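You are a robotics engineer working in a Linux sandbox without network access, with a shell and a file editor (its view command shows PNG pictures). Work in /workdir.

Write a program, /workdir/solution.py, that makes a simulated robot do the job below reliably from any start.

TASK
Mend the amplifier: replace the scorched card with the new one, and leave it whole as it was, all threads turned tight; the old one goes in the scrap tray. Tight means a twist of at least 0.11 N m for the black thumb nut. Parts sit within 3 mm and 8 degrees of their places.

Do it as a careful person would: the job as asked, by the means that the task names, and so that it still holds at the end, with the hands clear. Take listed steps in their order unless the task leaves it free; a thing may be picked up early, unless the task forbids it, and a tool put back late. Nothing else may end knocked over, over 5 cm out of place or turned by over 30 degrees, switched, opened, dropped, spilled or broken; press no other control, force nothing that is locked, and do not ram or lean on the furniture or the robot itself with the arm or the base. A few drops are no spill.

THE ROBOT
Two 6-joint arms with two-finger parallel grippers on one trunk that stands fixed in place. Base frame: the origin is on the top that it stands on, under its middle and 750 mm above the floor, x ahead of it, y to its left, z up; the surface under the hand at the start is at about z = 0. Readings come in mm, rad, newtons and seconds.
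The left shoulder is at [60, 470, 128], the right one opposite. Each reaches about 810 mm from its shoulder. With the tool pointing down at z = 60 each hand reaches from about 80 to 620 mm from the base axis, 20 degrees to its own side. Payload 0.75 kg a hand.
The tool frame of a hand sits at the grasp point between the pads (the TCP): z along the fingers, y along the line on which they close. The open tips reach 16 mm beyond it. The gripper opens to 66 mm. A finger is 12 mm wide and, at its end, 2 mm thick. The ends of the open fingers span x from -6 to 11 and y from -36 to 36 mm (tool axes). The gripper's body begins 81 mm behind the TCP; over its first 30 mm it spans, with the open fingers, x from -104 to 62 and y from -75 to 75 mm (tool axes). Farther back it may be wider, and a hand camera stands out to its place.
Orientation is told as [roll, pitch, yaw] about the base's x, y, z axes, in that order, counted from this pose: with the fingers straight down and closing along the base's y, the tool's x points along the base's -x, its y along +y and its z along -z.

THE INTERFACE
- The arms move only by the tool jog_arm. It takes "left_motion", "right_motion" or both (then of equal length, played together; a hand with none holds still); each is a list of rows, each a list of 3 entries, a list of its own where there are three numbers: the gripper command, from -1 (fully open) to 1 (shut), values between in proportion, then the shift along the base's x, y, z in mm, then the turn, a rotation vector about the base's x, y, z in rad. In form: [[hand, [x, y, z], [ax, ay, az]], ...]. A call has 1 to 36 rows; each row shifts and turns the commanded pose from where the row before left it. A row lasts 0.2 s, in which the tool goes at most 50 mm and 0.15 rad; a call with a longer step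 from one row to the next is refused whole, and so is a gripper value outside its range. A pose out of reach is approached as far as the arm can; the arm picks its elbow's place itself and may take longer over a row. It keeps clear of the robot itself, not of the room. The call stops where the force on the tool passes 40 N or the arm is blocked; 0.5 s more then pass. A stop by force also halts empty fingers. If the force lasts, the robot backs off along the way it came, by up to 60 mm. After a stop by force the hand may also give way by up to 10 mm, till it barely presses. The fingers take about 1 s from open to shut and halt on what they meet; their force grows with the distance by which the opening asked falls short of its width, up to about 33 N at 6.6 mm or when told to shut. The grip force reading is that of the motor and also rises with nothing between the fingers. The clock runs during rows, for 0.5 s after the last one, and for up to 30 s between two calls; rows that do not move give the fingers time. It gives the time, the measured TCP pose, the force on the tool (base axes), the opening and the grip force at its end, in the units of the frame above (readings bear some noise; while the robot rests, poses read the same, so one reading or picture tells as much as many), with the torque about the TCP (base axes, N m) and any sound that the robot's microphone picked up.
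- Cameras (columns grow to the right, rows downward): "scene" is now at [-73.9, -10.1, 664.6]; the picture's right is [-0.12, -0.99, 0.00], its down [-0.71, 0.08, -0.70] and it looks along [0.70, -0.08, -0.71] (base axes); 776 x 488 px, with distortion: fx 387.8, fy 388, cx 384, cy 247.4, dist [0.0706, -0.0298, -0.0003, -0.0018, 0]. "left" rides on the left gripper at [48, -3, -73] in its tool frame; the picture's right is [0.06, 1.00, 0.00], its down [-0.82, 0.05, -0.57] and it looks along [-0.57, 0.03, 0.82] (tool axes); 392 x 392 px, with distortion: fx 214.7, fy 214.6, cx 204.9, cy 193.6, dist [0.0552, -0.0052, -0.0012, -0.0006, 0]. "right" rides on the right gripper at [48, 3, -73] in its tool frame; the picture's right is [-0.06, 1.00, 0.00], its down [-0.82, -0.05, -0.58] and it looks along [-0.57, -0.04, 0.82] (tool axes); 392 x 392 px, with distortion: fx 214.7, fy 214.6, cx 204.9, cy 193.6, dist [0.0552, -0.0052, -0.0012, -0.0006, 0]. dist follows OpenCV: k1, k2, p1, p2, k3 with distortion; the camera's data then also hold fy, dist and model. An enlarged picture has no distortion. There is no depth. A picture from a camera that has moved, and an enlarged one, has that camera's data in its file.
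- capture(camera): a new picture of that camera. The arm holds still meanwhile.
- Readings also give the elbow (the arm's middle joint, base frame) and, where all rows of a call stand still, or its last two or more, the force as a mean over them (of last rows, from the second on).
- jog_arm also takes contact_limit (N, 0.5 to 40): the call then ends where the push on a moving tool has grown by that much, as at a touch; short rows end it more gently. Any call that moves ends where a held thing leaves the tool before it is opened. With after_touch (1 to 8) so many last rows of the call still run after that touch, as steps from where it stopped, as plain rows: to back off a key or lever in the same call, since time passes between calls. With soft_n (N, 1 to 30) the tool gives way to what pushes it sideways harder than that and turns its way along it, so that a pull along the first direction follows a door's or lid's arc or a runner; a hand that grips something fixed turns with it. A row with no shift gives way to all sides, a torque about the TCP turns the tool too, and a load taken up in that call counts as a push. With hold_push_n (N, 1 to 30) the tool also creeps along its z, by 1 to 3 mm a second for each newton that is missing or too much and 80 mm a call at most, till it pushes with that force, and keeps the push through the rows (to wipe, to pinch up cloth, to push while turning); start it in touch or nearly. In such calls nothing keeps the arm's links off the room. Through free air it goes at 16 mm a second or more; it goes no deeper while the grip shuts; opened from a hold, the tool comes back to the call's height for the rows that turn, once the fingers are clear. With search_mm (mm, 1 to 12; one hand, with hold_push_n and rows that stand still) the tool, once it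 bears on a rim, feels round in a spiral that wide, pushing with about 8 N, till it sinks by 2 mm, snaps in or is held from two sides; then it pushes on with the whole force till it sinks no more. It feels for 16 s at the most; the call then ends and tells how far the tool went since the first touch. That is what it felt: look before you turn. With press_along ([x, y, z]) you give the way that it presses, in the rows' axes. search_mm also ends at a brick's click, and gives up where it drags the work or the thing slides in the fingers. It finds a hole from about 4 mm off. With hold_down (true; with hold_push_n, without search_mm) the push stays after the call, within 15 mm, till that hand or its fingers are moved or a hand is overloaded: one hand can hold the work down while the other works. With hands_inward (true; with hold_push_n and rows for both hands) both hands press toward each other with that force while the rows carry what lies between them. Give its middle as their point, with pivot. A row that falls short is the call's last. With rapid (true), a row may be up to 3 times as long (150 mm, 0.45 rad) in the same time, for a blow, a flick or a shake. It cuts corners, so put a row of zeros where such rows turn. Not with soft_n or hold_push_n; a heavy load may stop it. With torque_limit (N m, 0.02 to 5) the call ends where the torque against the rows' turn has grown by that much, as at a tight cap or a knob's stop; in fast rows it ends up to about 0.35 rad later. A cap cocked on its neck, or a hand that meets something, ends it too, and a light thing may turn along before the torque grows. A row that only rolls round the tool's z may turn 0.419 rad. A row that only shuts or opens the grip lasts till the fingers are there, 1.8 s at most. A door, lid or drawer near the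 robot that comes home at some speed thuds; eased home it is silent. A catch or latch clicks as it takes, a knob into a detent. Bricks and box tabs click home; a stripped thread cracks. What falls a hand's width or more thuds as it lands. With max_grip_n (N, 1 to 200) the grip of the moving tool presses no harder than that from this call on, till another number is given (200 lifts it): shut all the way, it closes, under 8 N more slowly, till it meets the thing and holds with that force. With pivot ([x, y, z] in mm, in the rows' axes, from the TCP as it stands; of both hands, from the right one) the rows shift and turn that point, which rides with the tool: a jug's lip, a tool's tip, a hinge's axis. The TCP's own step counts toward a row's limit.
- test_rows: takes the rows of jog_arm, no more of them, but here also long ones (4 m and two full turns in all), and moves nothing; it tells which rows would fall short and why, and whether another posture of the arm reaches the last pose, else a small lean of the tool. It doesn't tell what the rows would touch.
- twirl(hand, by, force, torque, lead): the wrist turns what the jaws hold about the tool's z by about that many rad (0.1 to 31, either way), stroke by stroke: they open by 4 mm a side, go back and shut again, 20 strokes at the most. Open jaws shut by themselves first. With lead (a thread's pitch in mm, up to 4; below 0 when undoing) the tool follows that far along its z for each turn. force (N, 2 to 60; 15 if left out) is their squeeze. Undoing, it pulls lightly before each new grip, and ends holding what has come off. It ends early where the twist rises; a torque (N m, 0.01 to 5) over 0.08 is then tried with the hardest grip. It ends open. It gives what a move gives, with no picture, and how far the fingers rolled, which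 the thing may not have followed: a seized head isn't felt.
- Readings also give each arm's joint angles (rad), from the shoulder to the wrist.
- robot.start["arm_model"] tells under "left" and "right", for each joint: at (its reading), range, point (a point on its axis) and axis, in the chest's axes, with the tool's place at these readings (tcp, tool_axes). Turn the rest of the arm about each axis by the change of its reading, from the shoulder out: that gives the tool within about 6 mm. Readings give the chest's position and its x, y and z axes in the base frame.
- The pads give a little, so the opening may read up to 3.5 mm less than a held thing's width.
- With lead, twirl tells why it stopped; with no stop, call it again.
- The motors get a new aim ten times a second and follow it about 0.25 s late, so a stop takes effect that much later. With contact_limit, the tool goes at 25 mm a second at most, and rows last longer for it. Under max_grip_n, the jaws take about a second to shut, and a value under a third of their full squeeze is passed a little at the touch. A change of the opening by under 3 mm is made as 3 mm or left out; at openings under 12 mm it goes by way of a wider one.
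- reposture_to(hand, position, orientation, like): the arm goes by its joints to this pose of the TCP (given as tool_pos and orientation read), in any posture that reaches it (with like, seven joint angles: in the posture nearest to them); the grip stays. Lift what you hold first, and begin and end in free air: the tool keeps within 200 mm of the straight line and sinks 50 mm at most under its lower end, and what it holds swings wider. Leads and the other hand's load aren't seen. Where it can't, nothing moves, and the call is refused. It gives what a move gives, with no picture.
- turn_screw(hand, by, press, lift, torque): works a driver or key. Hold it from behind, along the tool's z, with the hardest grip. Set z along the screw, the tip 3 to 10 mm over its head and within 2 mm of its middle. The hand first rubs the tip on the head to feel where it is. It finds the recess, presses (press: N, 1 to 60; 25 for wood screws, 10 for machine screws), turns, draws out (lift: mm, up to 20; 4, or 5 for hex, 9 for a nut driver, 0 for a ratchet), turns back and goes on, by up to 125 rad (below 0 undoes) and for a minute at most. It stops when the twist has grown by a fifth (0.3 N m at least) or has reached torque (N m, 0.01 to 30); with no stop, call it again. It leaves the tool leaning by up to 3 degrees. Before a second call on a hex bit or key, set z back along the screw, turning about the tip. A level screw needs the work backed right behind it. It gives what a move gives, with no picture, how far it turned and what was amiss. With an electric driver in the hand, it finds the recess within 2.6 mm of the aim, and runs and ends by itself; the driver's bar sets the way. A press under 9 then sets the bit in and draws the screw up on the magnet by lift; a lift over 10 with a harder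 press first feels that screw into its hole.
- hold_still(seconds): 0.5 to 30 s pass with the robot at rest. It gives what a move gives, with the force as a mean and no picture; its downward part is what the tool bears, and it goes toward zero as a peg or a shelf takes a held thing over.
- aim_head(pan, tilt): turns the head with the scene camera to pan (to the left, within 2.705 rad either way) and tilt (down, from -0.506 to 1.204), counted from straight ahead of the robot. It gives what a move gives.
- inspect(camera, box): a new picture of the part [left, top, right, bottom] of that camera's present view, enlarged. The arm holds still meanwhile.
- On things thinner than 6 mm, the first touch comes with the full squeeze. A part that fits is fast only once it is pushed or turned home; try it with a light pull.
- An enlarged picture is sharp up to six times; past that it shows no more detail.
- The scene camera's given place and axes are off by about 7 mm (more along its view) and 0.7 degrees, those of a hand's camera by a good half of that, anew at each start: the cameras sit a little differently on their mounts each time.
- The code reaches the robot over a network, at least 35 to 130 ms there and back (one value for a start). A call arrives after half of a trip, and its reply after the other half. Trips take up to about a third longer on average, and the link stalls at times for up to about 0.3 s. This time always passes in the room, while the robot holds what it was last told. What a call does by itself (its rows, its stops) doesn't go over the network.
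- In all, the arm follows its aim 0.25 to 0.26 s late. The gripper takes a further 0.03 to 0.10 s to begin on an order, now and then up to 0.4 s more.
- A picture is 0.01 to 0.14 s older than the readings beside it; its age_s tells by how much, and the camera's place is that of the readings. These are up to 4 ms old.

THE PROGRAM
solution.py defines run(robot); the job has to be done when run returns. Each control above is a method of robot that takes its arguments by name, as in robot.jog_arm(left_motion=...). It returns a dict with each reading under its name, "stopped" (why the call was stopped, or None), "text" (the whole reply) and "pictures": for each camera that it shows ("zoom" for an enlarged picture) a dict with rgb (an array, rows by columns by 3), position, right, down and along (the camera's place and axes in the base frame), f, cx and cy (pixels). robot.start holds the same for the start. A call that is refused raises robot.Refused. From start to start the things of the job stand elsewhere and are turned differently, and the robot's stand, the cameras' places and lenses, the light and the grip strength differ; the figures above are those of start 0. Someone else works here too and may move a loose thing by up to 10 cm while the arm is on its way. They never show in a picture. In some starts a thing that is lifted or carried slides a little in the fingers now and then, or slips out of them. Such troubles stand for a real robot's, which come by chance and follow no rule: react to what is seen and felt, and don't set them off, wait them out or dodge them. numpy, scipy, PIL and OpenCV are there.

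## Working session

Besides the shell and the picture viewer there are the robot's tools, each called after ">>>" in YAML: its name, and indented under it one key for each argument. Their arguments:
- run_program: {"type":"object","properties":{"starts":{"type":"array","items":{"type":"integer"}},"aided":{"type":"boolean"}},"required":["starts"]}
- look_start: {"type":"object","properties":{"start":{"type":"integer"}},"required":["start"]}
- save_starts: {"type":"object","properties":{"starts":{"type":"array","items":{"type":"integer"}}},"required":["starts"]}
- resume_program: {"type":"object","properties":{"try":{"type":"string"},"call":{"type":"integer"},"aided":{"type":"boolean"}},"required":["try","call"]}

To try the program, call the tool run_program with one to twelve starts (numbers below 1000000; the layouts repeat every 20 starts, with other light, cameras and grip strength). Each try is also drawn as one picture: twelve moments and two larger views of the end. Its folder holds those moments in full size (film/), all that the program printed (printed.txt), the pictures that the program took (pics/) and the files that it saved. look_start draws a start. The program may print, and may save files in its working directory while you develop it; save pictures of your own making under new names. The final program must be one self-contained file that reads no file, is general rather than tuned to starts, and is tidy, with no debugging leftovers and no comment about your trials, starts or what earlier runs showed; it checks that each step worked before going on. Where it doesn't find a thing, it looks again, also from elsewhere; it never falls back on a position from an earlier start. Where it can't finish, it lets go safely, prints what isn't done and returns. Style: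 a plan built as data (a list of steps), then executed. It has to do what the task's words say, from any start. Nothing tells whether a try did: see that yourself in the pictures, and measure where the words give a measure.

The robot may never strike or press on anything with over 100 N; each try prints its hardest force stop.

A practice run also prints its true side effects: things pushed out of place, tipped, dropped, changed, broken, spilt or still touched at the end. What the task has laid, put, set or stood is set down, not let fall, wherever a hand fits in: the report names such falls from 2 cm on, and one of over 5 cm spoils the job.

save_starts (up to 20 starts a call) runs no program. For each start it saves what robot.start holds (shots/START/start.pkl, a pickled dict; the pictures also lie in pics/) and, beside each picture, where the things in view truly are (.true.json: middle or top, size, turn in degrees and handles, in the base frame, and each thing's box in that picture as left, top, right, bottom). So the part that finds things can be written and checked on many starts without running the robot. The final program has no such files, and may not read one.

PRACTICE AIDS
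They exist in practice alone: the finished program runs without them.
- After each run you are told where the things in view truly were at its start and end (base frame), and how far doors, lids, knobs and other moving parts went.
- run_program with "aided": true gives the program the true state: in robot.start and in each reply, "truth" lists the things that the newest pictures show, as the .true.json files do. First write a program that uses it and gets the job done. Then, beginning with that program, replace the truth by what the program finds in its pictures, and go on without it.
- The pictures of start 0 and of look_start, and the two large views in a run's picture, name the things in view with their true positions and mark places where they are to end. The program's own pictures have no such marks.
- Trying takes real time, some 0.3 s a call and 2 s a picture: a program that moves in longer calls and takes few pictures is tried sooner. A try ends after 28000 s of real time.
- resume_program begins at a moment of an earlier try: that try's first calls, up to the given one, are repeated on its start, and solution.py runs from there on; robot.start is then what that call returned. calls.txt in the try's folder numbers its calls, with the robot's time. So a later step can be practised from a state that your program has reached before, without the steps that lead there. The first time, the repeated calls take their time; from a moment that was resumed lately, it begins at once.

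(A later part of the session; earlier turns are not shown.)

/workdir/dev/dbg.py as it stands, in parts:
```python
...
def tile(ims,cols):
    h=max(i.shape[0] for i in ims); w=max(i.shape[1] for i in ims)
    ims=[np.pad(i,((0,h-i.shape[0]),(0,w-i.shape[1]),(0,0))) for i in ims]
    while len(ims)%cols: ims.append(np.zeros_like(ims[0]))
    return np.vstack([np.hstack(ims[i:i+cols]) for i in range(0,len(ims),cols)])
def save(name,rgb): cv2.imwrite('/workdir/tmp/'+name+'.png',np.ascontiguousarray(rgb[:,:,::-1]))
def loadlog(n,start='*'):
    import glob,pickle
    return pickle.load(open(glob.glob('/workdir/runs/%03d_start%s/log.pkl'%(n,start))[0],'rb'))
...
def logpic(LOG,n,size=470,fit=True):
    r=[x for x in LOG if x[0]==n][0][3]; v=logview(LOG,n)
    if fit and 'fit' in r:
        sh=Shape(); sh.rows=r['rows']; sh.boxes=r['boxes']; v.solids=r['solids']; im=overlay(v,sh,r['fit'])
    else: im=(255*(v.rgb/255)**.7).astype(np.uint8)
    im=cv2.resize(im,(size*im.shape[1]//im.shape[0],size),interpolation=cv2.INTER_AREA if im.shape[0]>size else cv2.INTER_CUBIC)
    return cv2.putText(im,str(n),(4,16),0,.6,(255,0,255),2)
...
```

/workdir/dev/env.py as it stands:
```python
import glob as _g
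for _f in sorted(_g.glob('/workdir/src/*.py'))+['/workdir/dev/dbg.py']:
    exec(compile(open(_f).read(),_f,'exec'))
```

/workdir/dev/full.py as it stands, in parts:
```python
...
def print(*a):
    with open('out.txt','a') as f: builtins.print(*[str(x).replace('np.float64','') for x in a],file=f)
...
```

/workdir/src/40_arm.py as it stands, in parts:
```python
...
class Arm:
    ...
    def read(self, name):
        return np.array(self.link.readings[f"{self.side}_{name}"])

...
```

```bash
cd /workdir; cat > dev/sec.sh <<'EOF'
# usage: sec.sh run start from to   -> out.txt from step "from" up to step "to"
awk -v a=$3 -v b=$4 '/^== [0-9]/{s=$2} s>=a && s<b' runs/$1_start$2/out.txt | grep -v "move to z 2[01][0-9]\.\|move to z 15[0-9]\." | sed 's/  */ /g; s/\[ /[/g; s/ \]/]/g' | cut -c1-${W:-175}
EOF
for s in 5 0 9 2 15 16 3 12; do echo "--- $s: $(grep '== END' runs/023_start$s/out.txt)"; grep -h "Trouble\|SOUND\|STOPPED\|REFUSED" runs/023_start$s/out.txt | cut -c1-150 | uniq -c | head -12;  grep -A1 "SOUND \(pop\|snap\)" runs/023_start$s/out.txt | grep push | sed 's/  */ /g' | cut -c1-60; done; bash dev/sec.sh 023 0 13 16
```

```text
--- 5: == END call 569 t 1103 real 3377
      1 168 SOUND pop
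      1 222 SOUND snap
      1 351 STOPPED stopped in row 25 (left hand): the torque grew by the amount asked; th
      1 353 STOPPED stopped in row 8 (left hand): the torque grew by the amount asked; the
      1 423 STOPPED stopped in row 20 (left hand): the torque grew by the amount asked; th
      1 425 STOPPED stopped in row 8 (left hand): the torque grew by the amount asked; the
      1 481 STOPPED stopped in row 21 (right hand): the torque grew by the amount asked; t
      1 483 STOPPED stopped in row 8 (right hand): the torque grew by the amount asked; th
      1 560 STOPPED stopped in row 21 (right hand): the torque grew by the amount asked; t
      1 562 STOPPED stopped in row 7 (right hand): the torque grew by the amount asked; th
168 push 11 amp [([333.0, 20.0, 40.0], 0)] r [332.7 -15. 79.
222 push -7 amp [([333.0, 20.0, 40.0], 0)] r [326.3 -25. 53.
--- 0: 
      1 170 SOUND pop
      2 Trouble while trying to plug in the new card: the lying card isn't seen where it should be
      1 232 STOPPED stopped in row 4 (left hand): the force on the tool passed its limit a
      1 Trouble while trying to plug in the new card: stopped in row 4 (left hand): the force on the tool passed its limit at 51 N (the readings are from afte
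      1 Trouble while trying to plug in the new card: the lying card is nowhere to be seen
170 push 15 amp [([334.0, 20.0, 40.0], 0)] r [358.2 -0.7 90.
--- 9: 
      1 167 SOUND pop
      1 224 SOUND snap
      1 Trouble while trying to put the lid on: the lid isn't seen where it should be
      3 Trouble while trying to put the lid on: the lid is nowhere to be seen
167 push 11 amp [([334.0, -29.0, 40.0], 0)] r [346.2 -51.1 7
224 push -9 amp [([334.0, -29.0, 40.0], 0)] r [339.8 -59.4 5
--- 2: 
      1 171 SOUND pop
      1 235 SOUND snap
      1 359 STOPPED stopped in row 5 (left hand): the torque grew by the amount asked; the
      1 361 STOPPED stopped in row 8 (left hand): the torque grew by the amount asked; the
      1 Trouble while trying to tighten the front left nut: the front left nut stands too high
      1 385 STOPPED stopped in row 2 (left hand): the torque grew by the amount asked; the
      1 387 STOPPED stopped in row 8 (left hand): the torque grew by the amount asked; the
      1 Trouble while trying to tighten the front left nut: the front left nut stands too high
      1 412 STOPPED stopped in row 2 (left hand): the torque grew by the amount asked; the
      1 414 STOPPED stopped in row 8 (left hand): the torque grew by the amount asked; the
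      1 Trouble while trying to tighten the front left nut: the front left nut stands too high
      1 438 STOPPED stopped in row 2 (left hand): the torque grew by the amount asked; the
171 push 15 amp [([334.0, 69.0, 40.0], 0)] r [346.8 54.2 94.
235 push -13 amp [([334.0, 69.0, 40.0], 0)] r [340.7 44.6 57
--- 15: 
      1 173 SOUND pop
      4 Trouble while trying to plug in the new card: the new card isn't seen where it should be
173 push 17 amp [([333.0, 19.0, 40.0], 0)] r [352.4 3. 95.5]
--- 16: 
      1 165 SOUND pop
      1 222 SOUND snap
      4 Trouble while trying to put the lid on: the lid is nowhere to be seen
165 push 21 amp [([334.0, 19.0, 40.0], 0)] r [360.9 5.8 104.
222 push -9 amp [([334.0, 19.0, 40.0], 0)] r [352.1 -7.9 53.
--- 3: == END call 527 t 1068 real 3349
      1 165 SOUND pop
      1 221 SOUND snap
      1 266 STOPPED stopped in row 5 (left hand): the held thing left the tool; the comman
      1 Trouble while trying to put the lid on: stopped in row 5 (left hand): the held thing left the tool; the commanded pose is now the measured one
      1 352 STOPPED stopped in row 23 (left hand): the torque grew by the amount asked; th
      1 354 STOPPED stopped in row 8 (left hand): the torque grew by the amount asked; the
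      1 407 STOPPED stopped in row 20 (left hand): the torque grew by the amount asked; th
      1 409 STOPPED stopped in row 10 (left hand): the torque grew by the amount asked; th
      1 468 STOPPED stopped in row 10 (right hand): the torque grew by the amount asked; t
      1 470 STOPPED stopped in row 8 (right hand): the torque grew by the amount asked; th
      1 518 STOPPED stopped in row 20 (right hand): the torque grew by the amount asked; t
      1 520 STOPPED stopped in row 10 (right hand): the torque grew by the amount asked; t
165 push 11 amp [([333.0, 19.0, 40.0], 0)] r [347.8 -4.2 78.
221 push -15 amp [([333.0, 19.0, 40.0], 0)] r [343.6 -9.1 53
--- 12: 
      1 175 SOUND pop
      1 234 SOUND snap
      1 357 STOPPED stopped in row 19 (left hand): the torque grew by the amount asked; th
      1 359 STOPPED stopped in row 9 (left hand): the torque grew by the amount asked; the
      1 Trouble while trying to tighten the front left nut: the front left nut stands too high
      1 384 STOPPED stopped in row 2 (left hand): the torque grew by the amount asked; the
      1 386 STOPPED stopped in row 4 (left hand): the torque grew by the amount asked; the
      1 Trouble while trying to tighten the front left nut: the front left nut stands too high
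      1 411 STOPPED stopped in row 2 (left hand): the torque grew by the amount asked; the
      1 413 STOPPED stopped in row 4 (left hand): the torque grew by the amount asked; the
      1 Trouble while trying to tighten the front left nut: the front left nut stands too high
      1 438 STOPPED stopped in row 2 (left hand): the torque grew by the amount asked; the
175 push 9 amp [([333.0, 20.0, 40.0], 0)] r [337.8 -0.6 75.8
234 push -11 amp [([333.0, 20.0, 40.0], 0)] r [332.8 -7.6 52
== 13 pull out the scorched card | call 145 t 367 real 1144
149 fix 219 0.78 [-3.7 -4.6 -2.5 -0.6 0.2 -1.2]
151 fix 159 0.81 [-0.6 -1.2 0.9 -0.6 0.1 -0.1]
152 move to z 54.4 l [353.2 76.7 57.5] q6 -1.83 gap 0.0 F [1.2 -0.1 6.4]
153 push -22 amp [([334.0, 20.0, 40.0], 0)] l [353.4 76.7 57.7] q6 -1.82 gap 0.0 F [1.9 -2.3 28.5]
156 fix 242 0.83 [-1. 0.2 -0.4 0.4 0.1 0.3]
158 fix 169 0.77 [1.4 -0.5 0.1 -0.1 -0.1 -0.5]
162 settle 0.6 r [351.2 -11.3 50.8] q6 2.43 gap 43.8 F [-0.4 -0.6 -0.8]
163 grip r [351.6 -11.4 50.9] q6 2.43 gap 16.9 F [-0.1 -0.4 0.4] est [351.6 -8.5 12.] true [339. -8. 31.] y-90 t1
164 push 3 amp [([334.0, 20.0, 40.0], 0)] r [351.5 -11.4 51.1] q6 2.43 gap 16.9 F [-2.8 -2.7 -11.] est [351.5 -8.5 12.2] true [339. -8. 31.] y-90 t1
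165 push 5 amp [([334.0, 20.0, 40.0], 0)] r [351.5 -11.5 51.6] q6 2.43 gap 16.9 F [1.8 2.8 -11.] est [351.5 -8.7 12.7] true [339. -8. 32.] y-90 t1
166 push 7 amp [([334.0, 20.0, 40.0], 0)] r [351.4 -11.4 52.4] q6 2.43 gap 16.9 F [1. 0.3 -12.3] est [351.3 -8.6 13.5] true [339. -8. 32.] y-90 t1
167 push 9 amp [([334.0, 20.0, 40.0], 0)] r [351.7 -11.2 53.1] q6 2.43 gap 16.9 F [-1.6 -1.9 -14.7] est [351.6 -8.4 14.2] true [339. -8. 33.] y-90 t0
168 push 11 amp [([334.0, 20.0, 40.0], 0)] r [351.5 -11.4 53.8] q6 2.43 gap 16.9 F [-1.9 -1.2 -18.2] est [351.4 -8.6 14.9] true [339. -8. 34.] y-90 t0
169 push 13 amp [([334.0, 20.0, 40.0], 0)] r [351.4 -11.3 54.4] q6 2.43 gap 16.9 F [1.3 1.5 -18.8] est [351.3 -8.5 15.5] true [339. -8. 34.] y-90 t0
170 SOUND pop
170 push 15 amp [([334.0, 20.0, 40.0], 0)] r [358.2 -0.7 90.1] q6 2.43 gap 16.8 F [3.1 4.3 -3.1] est [359.7 5. 51.5] true [346. 4. 70.] y-91 t4
171 fix 154 0.79 [0. -0.1 0.2 -0. -0. 0.2]
172 move to z 95.9 r [352.5 -11.9 96.8] q6 2.47 gap 16.8 F [-5.1 -5.6 -2.9] est [352.6 -9. 57.9] true [341. -9. 77.] y-91 t1
173 move to z 87.7 l [354. 85.9 90.9] q6 -1.87 gap 0.0 F [0.6 -0.8 -4.9]
== 14 put the scorched card in the scrap tray | call 173 t 406 real 1269
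176 recognise red 137/0.90 [(array([401.4, -250.6, 4.3]), -1)] near [371.1 -170.5 4.]
178 recognise red 85/0.97 [(array([403.1, -242.6, 6.6]), 0)] near [401.4 -250.6 4.3]
180 move to z 43.9 r [406.1 -244.6 49.7] q6 1.80 gap 16.8 F [0.1 -1.1 10.5] est [406.6 -241.3 10.9] true [393. -244. 29.] y-89 t2
== 15 plug in the new card | call 184 t 426 real 1322
187 recognise striped 70/0.34 59/0.28 44/0.22 40/0.19 [] near [372.2 209.5 4.]
188 recognise striped 169/0.81 58/0.28 51/0.24 42/0.22 [(array([518.7, 82.9, 4.6]), -99)] near [541.8 79. 4.]
190 recognise striped 139/0.66 28/0.14 24/0.12 18/0.09 [(array([524.2, 88.2, 3.3]), -98)] near [518.7 82.9 4.6]
192 hold:lying card 77 0.37 [10.2 9.1 -2.1 -0.5 0.3 2.1]
Trouble while trying to plug in the new card: the lying card isn't seen where it should be
194 move to z 83.7 l [528.5 106.7 83.4] q6 -1.97 gap 51.5 F [-1.3 0.1 -6.1]
202 relocate 427 0.80 [-1. -0.2 -0.5 0.1 -0.6 -0.1]
205 recognise striped 165/0.79 28/0.13 23/0.11 13/0.07 [(array([551.9, 75.8, 1.8]), -96)] near [524.2 88.2 3.3]
207 recognise striped 145/0.69 35/0.17 27/0.15 26/0.13 [(array([551. , 76.8, 0.5]), -95)] near [551.9 75.8 1.8]
209 hold:lying card 167 0.79 [1.4 2. 1.9 2. -0.6 -0.2]
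211 hold:lying card 57 0.27 [-0.5 1.5 1. 5. -3.9 -0.5]
Trouble while trying to plug in the new card: the lying card isn't seen where it should be
213 move to z 59.6 l [526.6 100.8 55.4] q6 -2.12 gap 51.5 F [1. -0.6 -4.2]
221 relocate 427 0.81 [-0.7 -0.1 -0.5 0.1 -0.6 0.]
224 recognise striped 135/0.67 37/0.18 22/0.10 14/0.11 [(array([553.7, 74.1, 0.7]), -100)] near [551. 76.8 0.5]
226 hold:lying card 156 0.74 [0.7 1.2 0.7 0.9 -0.6 -0.2]
228 hold:lying card 145 0.69 [0.5 0.6 0.4 0.1 -0.2 0.]
232 STOPPED stopped in row 4 (left hand): the force on the tool passed its limit a
Trouble while trying to plug in the new card: stopped in row 4 (left hand): the force on the tool passed its limit at 51 N (the readings are from after the stop); the commande
234 move to z 50.7 l [502.6 126.4 57.4] q6 -2.07 gap 52.3 F [-5.1 4.6 -3.4]
242 relocate 424 0.80 [-15.9 5. -0.6 0.1 -0.7 2.]
245 recognise striped 40/0.31 28/0.14 20/0.12 11/0.06 [] near [553.7 74.1 0.7]
247 recognise striped 69/0.33 60/0.29 50/0.24 35/0.17 [] near [350.6 215.2 4.]
248 recognise striped 55/0.26 40/0.19 30/0.15 20/0.11 [] near [524.3 90.2 4.]
249 recognise striped 35/0.18 24/0.12 17/0.09 14/0.07 [] near [344.4 425.1 4.]
250 recognise striped 56/0.27 46/0.22 37/0.18 27/0.13 [] near [131.3 188.7 4.]
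251 recognise striped 68/0.33 65/0.31 64/0.31 49/0.25 [] near [359.1 -74.7 4.]
252 recognise striped 56/0.27 43/0.23 28/0.14 22/0.11 [] near [139.2 -81.2 4.]
253 recognise striped 42/0.20 30/0.16 31/0.15 23/0.11 [] near [517.3 330.1 4.]
255 recognise striped 35/0.21 26/0.23 11/0.07 10/0.05 [] near [464.6 78.5 4.]
257 recognise striped 14/0.07 11/0.07 12/0.06 5/0.04 [] near [468.2 -41.5 4.]
259 recognise striped 26/0.13 24/0.12 9/0.05 7/0.04 [] near [410.3 226.9 4.]
261 recognise striped 34/0.30 17/0.12 16/0.09 13/0.09 [] near [260.6 212.5 4.]
263 recognise striped 12/0.06 8/0.05 8/0.04 7/0.04 [] near [326.2 364.5 4.]
265 recognise striped 38/0.18 21/0.18 24/0.14 20/0.10 [] near [195.1 60.5 4.]
267 recognise striped 47/0.24 47/0.24 23/0.11 19/0.10 [] near [198.9 -69.4 4.]
269 recognise striped 28/0.13 25/0.12 7/0.04 6/0.03 [] near [91.3 187.6 4.]
Trouble while trying to plug in the new card: the lying card is nowhere to be seen
GAVE UP
271 move to z 187.4 l [80.5 185.8 192.3] q6 -1.49 gap 52.3 F [-0.5 1.1 -5.4]
272 move to z 192.3 l [80.5 185.6 192.5] q6 -1.49 gap 52.3 F [-0.3 1.1 -1.8]
279 relocate 424 0.80 [-0.7 -0.1 -0.8 0.1 -0.6 -0.]
```

```bash
cd /workdir && cat > tmp/v.py <<'EOF'
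exec(open('/workdir/dev/env.py').read())
st,LOG=loadlog(23,0)
ims=[logpic(LOG,n,380) for n in (190,192,205,211,228,245)]
save('a',tile(ims,3))
for n,c,kw,r,rd in LOG:
    if 188<=n<=234 and 'left_motion' in kw:
        T=[(t['name'][:6],t['centre'],t['yaw'],t['tilt']) for t in r.get('truth',[]) if 'new card' in t['name'] or 'repair' in t['name']]
        print(n,len(kw['left_motion']),rd['time_s'],rd['left_tool_pos'],np.degrees(rd['left_orientation']).round(),rd['left_force'],T)
EOF
python3 tmp/v.py
```

```text
189 18 439.9 [509.4, 90.4, 137.1] [-0. 17. 79.] [-3.1, 2.3, 1.1] [('new ca', [509.0, 78.0, 9.0], 171.0, 90), ('repair', [330.0, 20.0, 7.0], -90.0, 0)]
191 7 444.7 [514.8, 99.7, 59.7] [ 2. 15. 81.] [1.7, -0.6, 3.8] [('new ca', [537.0, 65.0, 9.0], 173.0, 90), ('repair', [330.0, 20.0, 7.0], -90.0, 0)]
193 2 446.0 [514.4, 100.2, 60.1] [ 2. 15. 80.] [-12.3, 6.4, -2.8] [('new ca', [537.0, 65.0, 9.0], 173.0, 90), ('repair', [330.0, 20.0, 7.0], -90.0, 0)]
194 5 447.6 [516.3, 109.7, 83.9] [ 2. 15. 81.] [-1.3, 0.1, -6.1] [('new ca', [537.0, 65.0, 9.0], 173.0, 90), ('repair', [330.0, 20.0, 7.0], -90.0, 0)]
195 6 449.3 [515.3, 108.6, 146.9] [ 0. 17. 80.] [-16.4, 10.1, -5.5] [('new ca', [537.0, 65.0, 9.0], 173.0, 90), ('repair', [330.0, 20.0, 7.0], -90.0, 0)]
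196 18 453.5 [217.6, 455.1, 191.4] [ 1.  1. -1.] [5.0, -3.6, 2.8] [('new ca', [537.0, 65.0, 9.0], 173.0, 90)]
203 2 459.8 [217.8, 453.7, 190.8] [ 1.  2. -1.] [-1.2, 1.4, -2.5] [('new ca', [537.0, 65.0, 9.0], 173.0, 90)]
204 18 464.1 [514.9, 94.6, 135.9] [-1. 17. 80.] [-3.4, 3.5, 0.8] [('new ca', [537.0, 65.0, 9.0], 173.0, 90), ('repair', [330.0, 20.0, 7.0], -90.0, 0)]
206 4 467.9 [542.1, 79.8, 135.6] [-16.   9.  81.] [18.3, -13.1, 2.6] [('new ca', [537.0, 65.0, 9.0], 173.0, 90), ('repair', [330.0, 20.0, 7.0], -90.0, 0)]
208 7 473.0 [509.2, 107.0, 50.9] [ 3. -2. 83.] [1.2, -1.5, 2.7] [('new ca', [537.0, 65.0, 9.0], 173.0, 90), ('repair', [330.0, 20.0, 7.0], -90.0, 0)]
210 7 475.3 [519.6, 100.7, 40.1] [ 1. -2. 83.] [-3.6, 3.3, 6.7] [('new ca', [537.0, 65.0, 9.0], 173.0, 90), ('repair', [330.0, 20.0, 7.0], -90.0, 0)]
212 2 476.7 [518.5, 100.8, 35.1] [ 1. -2. 83.] [11.3, -9.3, -2.4] [('new ca', [539.0, 63.0, 9.0], 169.0, 90), ('repair', [330.0, 20.0, 7.0], -90.0, 0)]
213 5 478.3 [514.4, 103.8, 55.9] [ 1. -2. 83.] [1.0, -0.6, -4.2] [('new ca', [539.0, 63.0, 9.0], 169.0, 90), ('repair', [330.0, 20.0, 7.0], -90.0, 0)]
214 8 480.5 [511.1, 103.7, 148.5] [-7.  5. 83.] [4.4, -4.6, -2.2] [('new ca', [539.0, 63.0, 9.0], 169.0, 90), ('repair', [330.0, 20.0, 7.0], -90.0, 0)]
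215 17 484.5 [217.8, 451.3, 190.1] [ 1.  2. -2.] [4.6, -2.2, 3.1] [('new ca', [539.0, 63.0, 9.0], 169.0, 90)]
222 2 490.8 [217.5, 451.5, 189.9] [ 1.  2. -2.] [0.5, 2.4, 0.4] [('new ca', [539.0, 63.0, 9.0], 169.0, 90)]
223 18 495.3 [539.4, 79.5, 127.0] [-15.  10.  82.] [-15.9, 13.4, -5.4] [('new ca', [539.0, 63.0, 9.0], 169.0, 90), ('repair', [330.0, 20.0, 7.0], -90.0, 0)]
225 8 500.7 [509.2, 107.4, 46.1] [ 1. -2. 78.] [-8.6, 7.9, 0.9] [('new ca', [539.0, 63.0, 9.0], 169.0, 90), ('repair', [330.0, 20.0, 7.0], -90.0, 0)]
227 7 503.1 [513.7, 101.1, 36.2] [ 1. -1. 79.] [-3.7, 2.3, 1.6] [('new ca', [539.0, 63.0, 9.0], 169.0, 90), ('repair', [330.0, 20.0, 7.0], -90.0, 0)]
229 7 505.2 [525.4, 92.1, 57.5] [-2.  1. 78.] [-3.3, 1.5, 20.7] [('new ca', [539.0, 62.0, 9.0], 169.0, 90), ('repair', [330.0, 20.0, 7.0], -90.0, 0)]
230 20 507.5 [452.9, 161.5, 86.3] [ -6.  -8. 134.] [12.0, -10.3, -0.6] [('new ca', [535.0, 65.0, 9.0], 173.0, 90), ('repair', [330.0, 20.0, 7.0], -90.0, 0)]
231 20 509.6 [519.0, 104.8, 17.1] [ 2. -4. 79.] [-4.7, 3.2, 1.1] [('new ca', [535.0, 65.0, 9.0], 173.0, 90), ('repair', [330.0, 20.0, 7.0], -90.0, 0)]
232 12 511.2 [491.6, 160.6, 33.4] [-5. -0. 81.] [-4.8, 5.4, -1.3] [('new ca', [514.0, 100.0, 19.0], 169.0, 180), ('repair', [315.0, 24.0, 7.0], -88.0, 0)]
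233 2 513.1 [490.2, 152.4, 26.3] [-4. -1. 81.] [1.2, -2.3, -2.4] [('new ca', [514.0, 100.0, 19.0], 169.0, 180), ('repair', [315.0, 24.0, 7.0], -88.0, 0)]
234 5 514.7 [490.4, 129.4, 57.9] [-4. -0. 79.] [-5.1, 4.6, -3.4] [('new ca', [514.0, 100.0, 19.0], 169.0, 180), ('repair', [315.0, 24.0, 7.0], -88.0, 0)]
```

View /workdir/tmp/a.png

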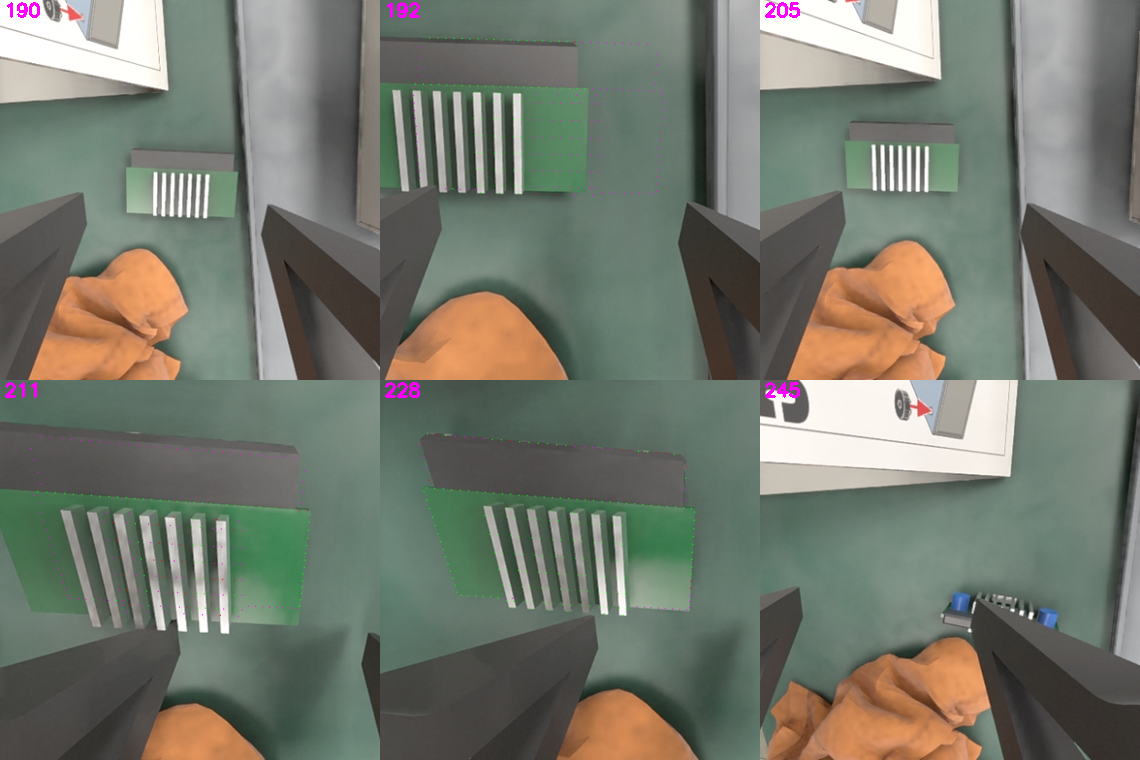

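```bash
cd /workdir && bash dev/sec.sh 023 15 15 16 | head -42; echo; bash dev/sec.sh 023 9 16 18 | head -44; echo;  bash dev/sec.sh 023 16 16 18 | head -28
```

```text
== 15 plug in the new card | call 187 t 448 real 1356
190 recognise striped 120/0.61 66/0.31 43/0.20 39/0.19 [(array([449.2, 86.1, 3.3]), 16)] near [366.2 211.9 4.]
192 recognise striped 114/0.54 37/0.21 40/0.19 22/0.11 [(array([442. , 87.3, 5.1]), 16)] near [449.2 86.1 3.3]
194 hold:lying card 121 0.58 [-1. -1.3 -0.2 0.4 -6.2 0.5]
196 hold:lying card 119 0.61 [-1. 0.4 -1.3 0.1 -0.8 0.3]
199 settle 1.2 l [441.6 85.5 31.8] q6 2.06 gap 52.5 F [7. -7.1 1.1]
200 grip l [441.5 85.5 31.9] q6 2.07 gap 30.7 F [11.4 -10.7 3.8] est [442.1 86.6 3.6] true [437. 82. 14.] y108 t90
201 move to z 57.9 l [439.6 87.1 54.5] q6 2.06 gap 30.7 F [-0.7 0.4 -6.8] est [439.9 88.5 26.2] true [435. 84. 37.] y107 t90
202 gauge:lying card 104 0.63 [0.7 -0.7 -0.2 -0.6 -2.8 0.1]
204 gauge:lying card 100 0.61 [-0. 0. -0.1 0. -0.7 -0.]
207 hand_over:new card 72 0.40 [-2.4 0.7 0.7 -0.3 2. 0.9]
Trouble while trying to plug in the new card: the new card isn't seen where it should be
213 move to z 164.4 l [198.6 15.3 164.3] q6 1.04 gap 30.7 F [1. -0.5 -1.8] est [198.2 -3.3 142.4] true [192. -5. 153.] y180 t136
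216 relocate 434 0.82 [-1.6 -0.5 -0.3 -0. -0.7 -0.2]
218 gauge:lying card 100 0.61 [0. -0. 0. 0. -0.1 -0.]
221 hand_over:new card 58 0.32 [-3.8 -0.1 2.7 -1.6 -0. -0.4]
Trouble while trying to plug in the new card: the new card isn't seen where it should be
227 move to z 164.4 l [201. 14.6 164.1] q6 1.06 gap 30.7 F [-0.1 -1.5 -1.] est [200.9 -4.2 142.4] true [194. -6. 153.] y180 t137
230 relocate 437 0.82 [-0.7 -0. -0.4 0.1 -0.7 0.]
232 gauge:lying card 102 0.62 [0. 0. -0. 0.2 0.6 -0.1]
235 hand_over:new card 68 0.37 [-2.7 -0.1 2.7 -0.2 2. 1.3]
Trouble while trying to plug in the new card: the new card isn't seen where it should be
241 move to z 163.7 l [199.4 14.1 163.3] q6 1.06 gap 30.7 F [2.7 -1.7 -3.1] est [199.4 -4.9 141.7] true [193. -7. 152.] y-180 t137
244 relocate 437 0.82 [-0.8 -0.1 -0.4 0.1 -0.7 0.]
246 gauge:lying card 101 0.61 [0. -0. 0.1 -0.1 -0.3 0.]
249 hand_over:new card 67 0.37 [-5.2 -0.1 2.3 -0.5 0. 0.8]
Trouble while trying to plug in the new card: the new card isn't seen where it should be
GAVE UP
255 move to z 163.9 l [203.8 15.1 163.2] q6 1.04 gap 30.7 F [0.6 -0.2 -4.3] est [203.8 -3.5 141.4] true [197. -6. 152.] y-180 t136
258 relocate 437 0.82 [-0.7 -0.1 -0.4 0.1 -0.7 -0.]
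260 move to z 29.6 l [275.9 330.6 31.] q6 2.67 gap 30.7 F [0.2 -1.8 18.] est [277.9 330.5 2.4] true [271. 332. 14.] y89 t90
261 move to z 25.6 l [276.3 330.7 30.] q6 2.67 gap 30.7 F [-1.6 2.4 25.2] est [278.4 330.5 1.5] true [271. 332. 14.] y89 t90

== 16 put the retainer bar on | call 227 t 490 real 1592
230 recognise yellow 113/0.86 113/0.86 [(array([276.3, -212.6, 6.8]), 1)] near [278.8 -215.1 5.1]
232 hold:bar 119 0.90 [2.3 -2.9 -0.3 0.4 -0.4 -1.]
234 hold:bar 116 0.89 [0.7 -0.8 -0.2 0.2 -0.4 -0.2]
236 settle 0.4 r [279.6 -219.1 24.4] q6 1.81 gap 35.8 F [-1.4 0.5 0.7]
237 grip r [280. -219.8 24.1] q6 1.82 gap 11.8 F [-2.4 -3.7 -0.2] est [279.5 -216.1 6.3] true [279. -218. 11.] y-89 t0
238 move to z 50.1 r [280.4 -220. 49.] q6 1.88 gap 11.8 F [-0.6 -0.6 -5.7] est [279.8 -216.4 31.2] true [281. -219. 36.] y-89 t0
239 gauge:bar 88 0.84 [0.7 -0.1 0. 0.1 -0.1 -0.2]
241 fix 135 0.82 [-2.1 0.6 0.3 0.1 0.5 0.9]
243 fix 115 0.77 [0.9 -0.4 -0.1 0.1 -0.2 -0.5]
244 gauge:bar 86 0.82 [-0. -0. 0.2 0. 0.2 -0.1]
247 settle 1.5 r [339.7 -60.2 79.7] q6 2.25 gap 11.8 F [1.8 0.7 0.3] est [339.4 -57. 62.] true [339. -57. 66.] y-90 t1
248 move to z 70.7 r [340.4 -60.8 70.9] q6 2.24 gap 11.8 F [1.1 1.1 4.3] est [340.3 -57.5 53.2] true [340. -57. 57.] y-90 t1
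249 move to z 64.7 r [340.4 -60.4 70.1] q6 2.24 gap 11.8 F [2.2 -1.1 12.4] est [340.3 -57.1 52.4] true [340. -57. 57.] y-90 t0
252 check_seat:bar 107 0.81 [0.7 -0. 1.5 0.3 0.1 0.1]
== 17 put the lid on | call 252 t 517 real 1660
254 fix 323 0.65 [-4.6 -1.7 -2.3 -0.9 2.5 1.5]
256 fix 253 0.63 [-0.1 0.6 0.7 0.1 0.1 -0.5]
259 recognise blue [] near [98.7 -197.9 -0.8]
261 recognise blue 23/0.06 [] near [358.6 -218.7 4.]
262 recognise blue 84/0.23 [] near [529.2 -89.5 4.]
263 recognise blue 59/0.18 [] near [357.6 -428.7 4.]
264 recognise blue 362/0.97 [(array([100. , -197.4, -2.6]), 2)] near [138.7 -197.6 4.]
266 recognise blue 312/0.96 [(array([95.4, -205.6, -0.1]), 2)] near [100. -197.4 -2.6]
268 hold:lid 2 0.02 [0.4 7. 0. 0.3 -0. -2.9]
Trouble while trying to put the lid on: the lid isn't seen where it should be
274 move to z 76.7 r [98.7 -202.7 77.5] q6 1.22 gap 35.8 F [-0.1 -0.9 -6.1]
278 relocate 552 0.77 [-1. 1. -0.2 -0.2 -0.7 0.1]
280 fix 307 0.60 [0.4 -1. -0.1 -0.1 -0.2 0.2]
282 fix 244 0.62 [-0.1 0.4 -0.3 -0.1 0.2 -0.4]
285 recognise blue [] near [95.3 -205. 0.3]
287 recognise blue 75/0.20 34/0.09 [] near [358.7 -217.9 4.]
288 recognise blue 69/0.19 [] near [529.1 -88.5 4.]
289 recognise blue 61/0.19 [] near [358.1 -427.9 4.]
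290 recognise blue [] near [138.8 -197.3 4.]
291 recognise blue 68/0.18 43/0.12 [] near [359.6 72.1 4.]
292 recognise blue 41/0.11 [] near [139.6 72.7 4.]
293 recognise blue 73/0.21 [] near [528.4 -328.5 4.]
295 recognise blue [] near [469.2 -78.3 4.]
297 recognise blue 19/0.09 [] near [469.5 41.7 4.]
299 recognise blue [] near [418.7 -228.1 4.]
301 recognise blue 7/0.02 [] near [268.7 -217.7 4.]
303 recognise blue [] near [338.3 -367.9 4.]
305 recognise blue [] near [199.2 -67.4 4.]

== 16 put the retainer bar on | call 225 t 487 real 1528
228 recognise yellow 111/0.84 111/0.83 0/0.00 [(array([294.3, -167.4, 6.4]), 0)] near [293.9 -166.1 6.2]
230 hold:bar 119 0.89 [-0.2 0.2 -0.7 0.2 0.4 -0.1]
232 hold:bar 112 0.85 [-0. -0.2 -0. 0.1 0.2 -0.]
233 settle 0.8 r [293.6 -169.6 24.4] q6 2.14 gap 35.9 F [0.7 1.6 3.5]
234 grip r [292.5 -169.7 24.4] q6 2.13 gap 11.7 F [-3.2 -3.9 -0.4] est [294. -167.4 5.7] true [278. -169. 11.] y-91 t0
235 move to z 50.4 r [293.3 -168.8 50.2] q6 2.19 gap 11.7 F [-0.3 -1. -7.6] est [294.9 -166.5 31.5] true [279. -168. 37.] y-91 t0
236 gauge:bar 74 0.82 [-1.5 0.2 0.2 0.1 0.3 0.1]
238 fix 177 0.82 [0.2 -0.1 0.1 -0. 0.1 0.1]
240 fix 142 0.79 [0.2 0.1 -0.2 -0. 0.2 -0.1]
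241 gauge:bar 74 0.81 [-0. -0. 0.3 0. 0.3 -0.1]
245 settle 1.4 r [352.5 -7.7 80.3] q6 2.48 gap 11.7 F [2.8 5.2 -1.1] est [352.7 -5.6 62.] true [339. -8. 66.] y-91 t1
246 move to z 71.4 r [352.1 -7.8 77.1] q6 2.47 gap 11.7 F [2.3 2.5 11.7] est [352.2 -5.6 58.8] true [339. -8. 62.] y-91 t0
247 push -6 amp [([334.0, 19.0, 40.0], 0)] r [351.7 -9.1 71.1] q6 2.47 gap 11.7 F [-0.4 -0.4 5.9] est [351.6 -7.1 52.7] true [338. -9. 57.] y-91 t0
248 rub r [352. -8.5 71.1] q6 2.47 gap 11.7 F [1.6 2.7 7.5] est [351.9 -6.4 52.8] true [339. -8. 57.] y-91 t0
249 move to z 65.4 r [352.1 -8.3 71.1] q6 2.47 gap 11.7 F [2.2 0. 12.6] est [352. -6.2 52.8] true [339. -8. 57.] y-91 t0
252 check_seat:bar 107 0.80 [0.4 0.2 1.8 0.3 0.4 0.]
== 17 put the lid on | call 252 t 519 real 1620
255 fix 360 0.69 [-6.1 -0.3 -1.6 0.1 1.8 -1.1]
257 fix 291 0.66 [-0. 0.2 0.3 -0.1 -0.1 0.1]
260 recognise blue [] near [111.3 190.6 0.6]
262 recognise blue 42/0.11 [] near [371.1 212.1 4.]
263 recognise blue [] near [541.7 83. 4.]
264 recognise blue [] near [370.1 422.1 4.]
265 recognise blue 361/0.97 [(array([110.8, 190.2, -1.5]), -1)] near [151.2 191.1 4.]
267 recognise blue [] near [110.8 190.2 -1.5]
269 recognise blue [] near [372.5 -77.9 4.]
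270 recognise blue [] near [152.5 -78.9 4.]
```

```bash
cd /workdir && cat > tmp/v.py <<'EOF'
exec(open('/workdir/dev/env.py').read())
ims=[]
for s,ns in ((9,(259,268,290)),(16,(260,)),(15,(196,204,207,221))):
    st,LOG=loadlog(23,s); ims+=[logpic(LOG,n,390) for n in ns]
save('a',tile([i[:,:390] for i in ims],4))
EOF
python3 tmp/v.py; bash dev/sec.sh 023 3 17 18 | head -60
```

```text
== 17 put the lid on | call 250 t 518 real 1565
253 fix 361 0.68 [-6.1 -5.6 -2.3 -0.8 0.3 -1.8]
255 fix 286 0.65 [-0.3 0.2 0.4 0.2 0.2 0.2]
258 recognise blue 327/0.96 [(array([99.6, 193.4, -1.4]), -2)] near [103.3 191. -1.]
260 hold:lid 165 0.93 [2.9 -0.8 0.2 0. -0.3 1.1]
262 hold:lid 130 0.92 [0.2 -0. 0.2 -0.1 0. 0.1]
264 settle 1.4 l [105. 193.2 23.9] q6 -1.43 gap 36.0 F [1. 2.1 -1.]
265 grip l [104.7 193.4 24.2] q6 -1.43 gap 13.6 F [0.4 2. -0.5] est [102.7 192.5 -1.] true [102. 192. 13.] y-92 t0
266 STOPPED stopped in row 5 (left hand): the held thing left the tool; the comman
Trouble while trying to put the lid on: stopped in row 5 (left hand): the held thing left the tool; the commanded pose is now the measured one
268 move to z 75.8 l [104. 193.1 75.2] q6 -1.44 gap 36.0 F [-0.6 -1.5 -6.2]
276 relocate 523 0.74 [-1.3 -1.1 -0.2 -0.1 -0.5 -0.5]
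278 fix 339 0.65 [0.6 0.8 -0.3 -0.1 -0.3 0.3]
280 fix 255 0.62 [0.2 0.3 0.2 0.1 0.3 0.2]
283 recognise blue 355/0.96 [(array([100.4, 193.5, -1.]), -1)] near [98.9 192.2 -1.2]
285 hold:lid 162 0.93 [2.5 -1. -0.1 -0. -0.2 1.3]
287 hold:lid 131 0.93 [0.4 -0.1 -0. -0. -0. -0.]
288 settle 1.7 l [105.3 191.3 24.8] q6 -1.43 gap 36.0 F [-0.6 -1.6 2.4]
289 grip l [105. 191.5 24.8] q6 -1.43 gap 13.6 F [-0.3 3.2 -0.8] est [103.3 192.4 -1.1] true [103. 191. 13.] y-91 t0
290 move to z 50.8 l [105.3 191.8 50.3] q6 -1.45 gap 13.6 F [0.3 0.5 -7.5] est [103.7 192.7 24.4] true [104. 191. 38.] y-91 t0
291 gauge:lid 111 0.93 [0.2 -0.7 0.6 0.1 0. 0.2]
293 gauge:lid 112 0.93 [-0. -0. 0. 0.1 -0.2 0.]
299 settle 0.7 l [344.5 18.7 101.1] q6 -1.04 gap 13.6 F [-4.3 6.7 -7.3] est [342.8 18.6 75.8] true [340. 19. 88.] y-90 t0
300 move to z 92.3 l [343.9 18. 97.3] q6 -1.04 gap 13.6 F [3.1 -3.4 1.2] est [342.2 17.7 72.] true [339. 18. 84.] y-90 t1
301 push -6 amp [([333.0, 19.0, 40.0], 0)] l [342.6 19.8 88.3] q6 -1.04 gap 13.6 F [-4.8 7.6 2.6] est [340.6 20. 63.] true [338. 20. 76.] y-90 t0
302 rub l [343.7 18.1 88.] q6 -1.04 gap 13.6 F [-2.2 5.9 2.3] est [341.7 18.1 62.7] true [339. 18. 76.] y-90 t0
303 move to z 84.3 l [344. 17.9 88.2] q6 -1.03 gap 13.6 F [9.7 -14.6 1.] est [342.1 17.7 62.9] true [339. 18. 76.] y-91 t0
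306 check_seat:lid 154 0.93 [-0.1 -1.1 -0. -0. -0.5 -0.2]
```

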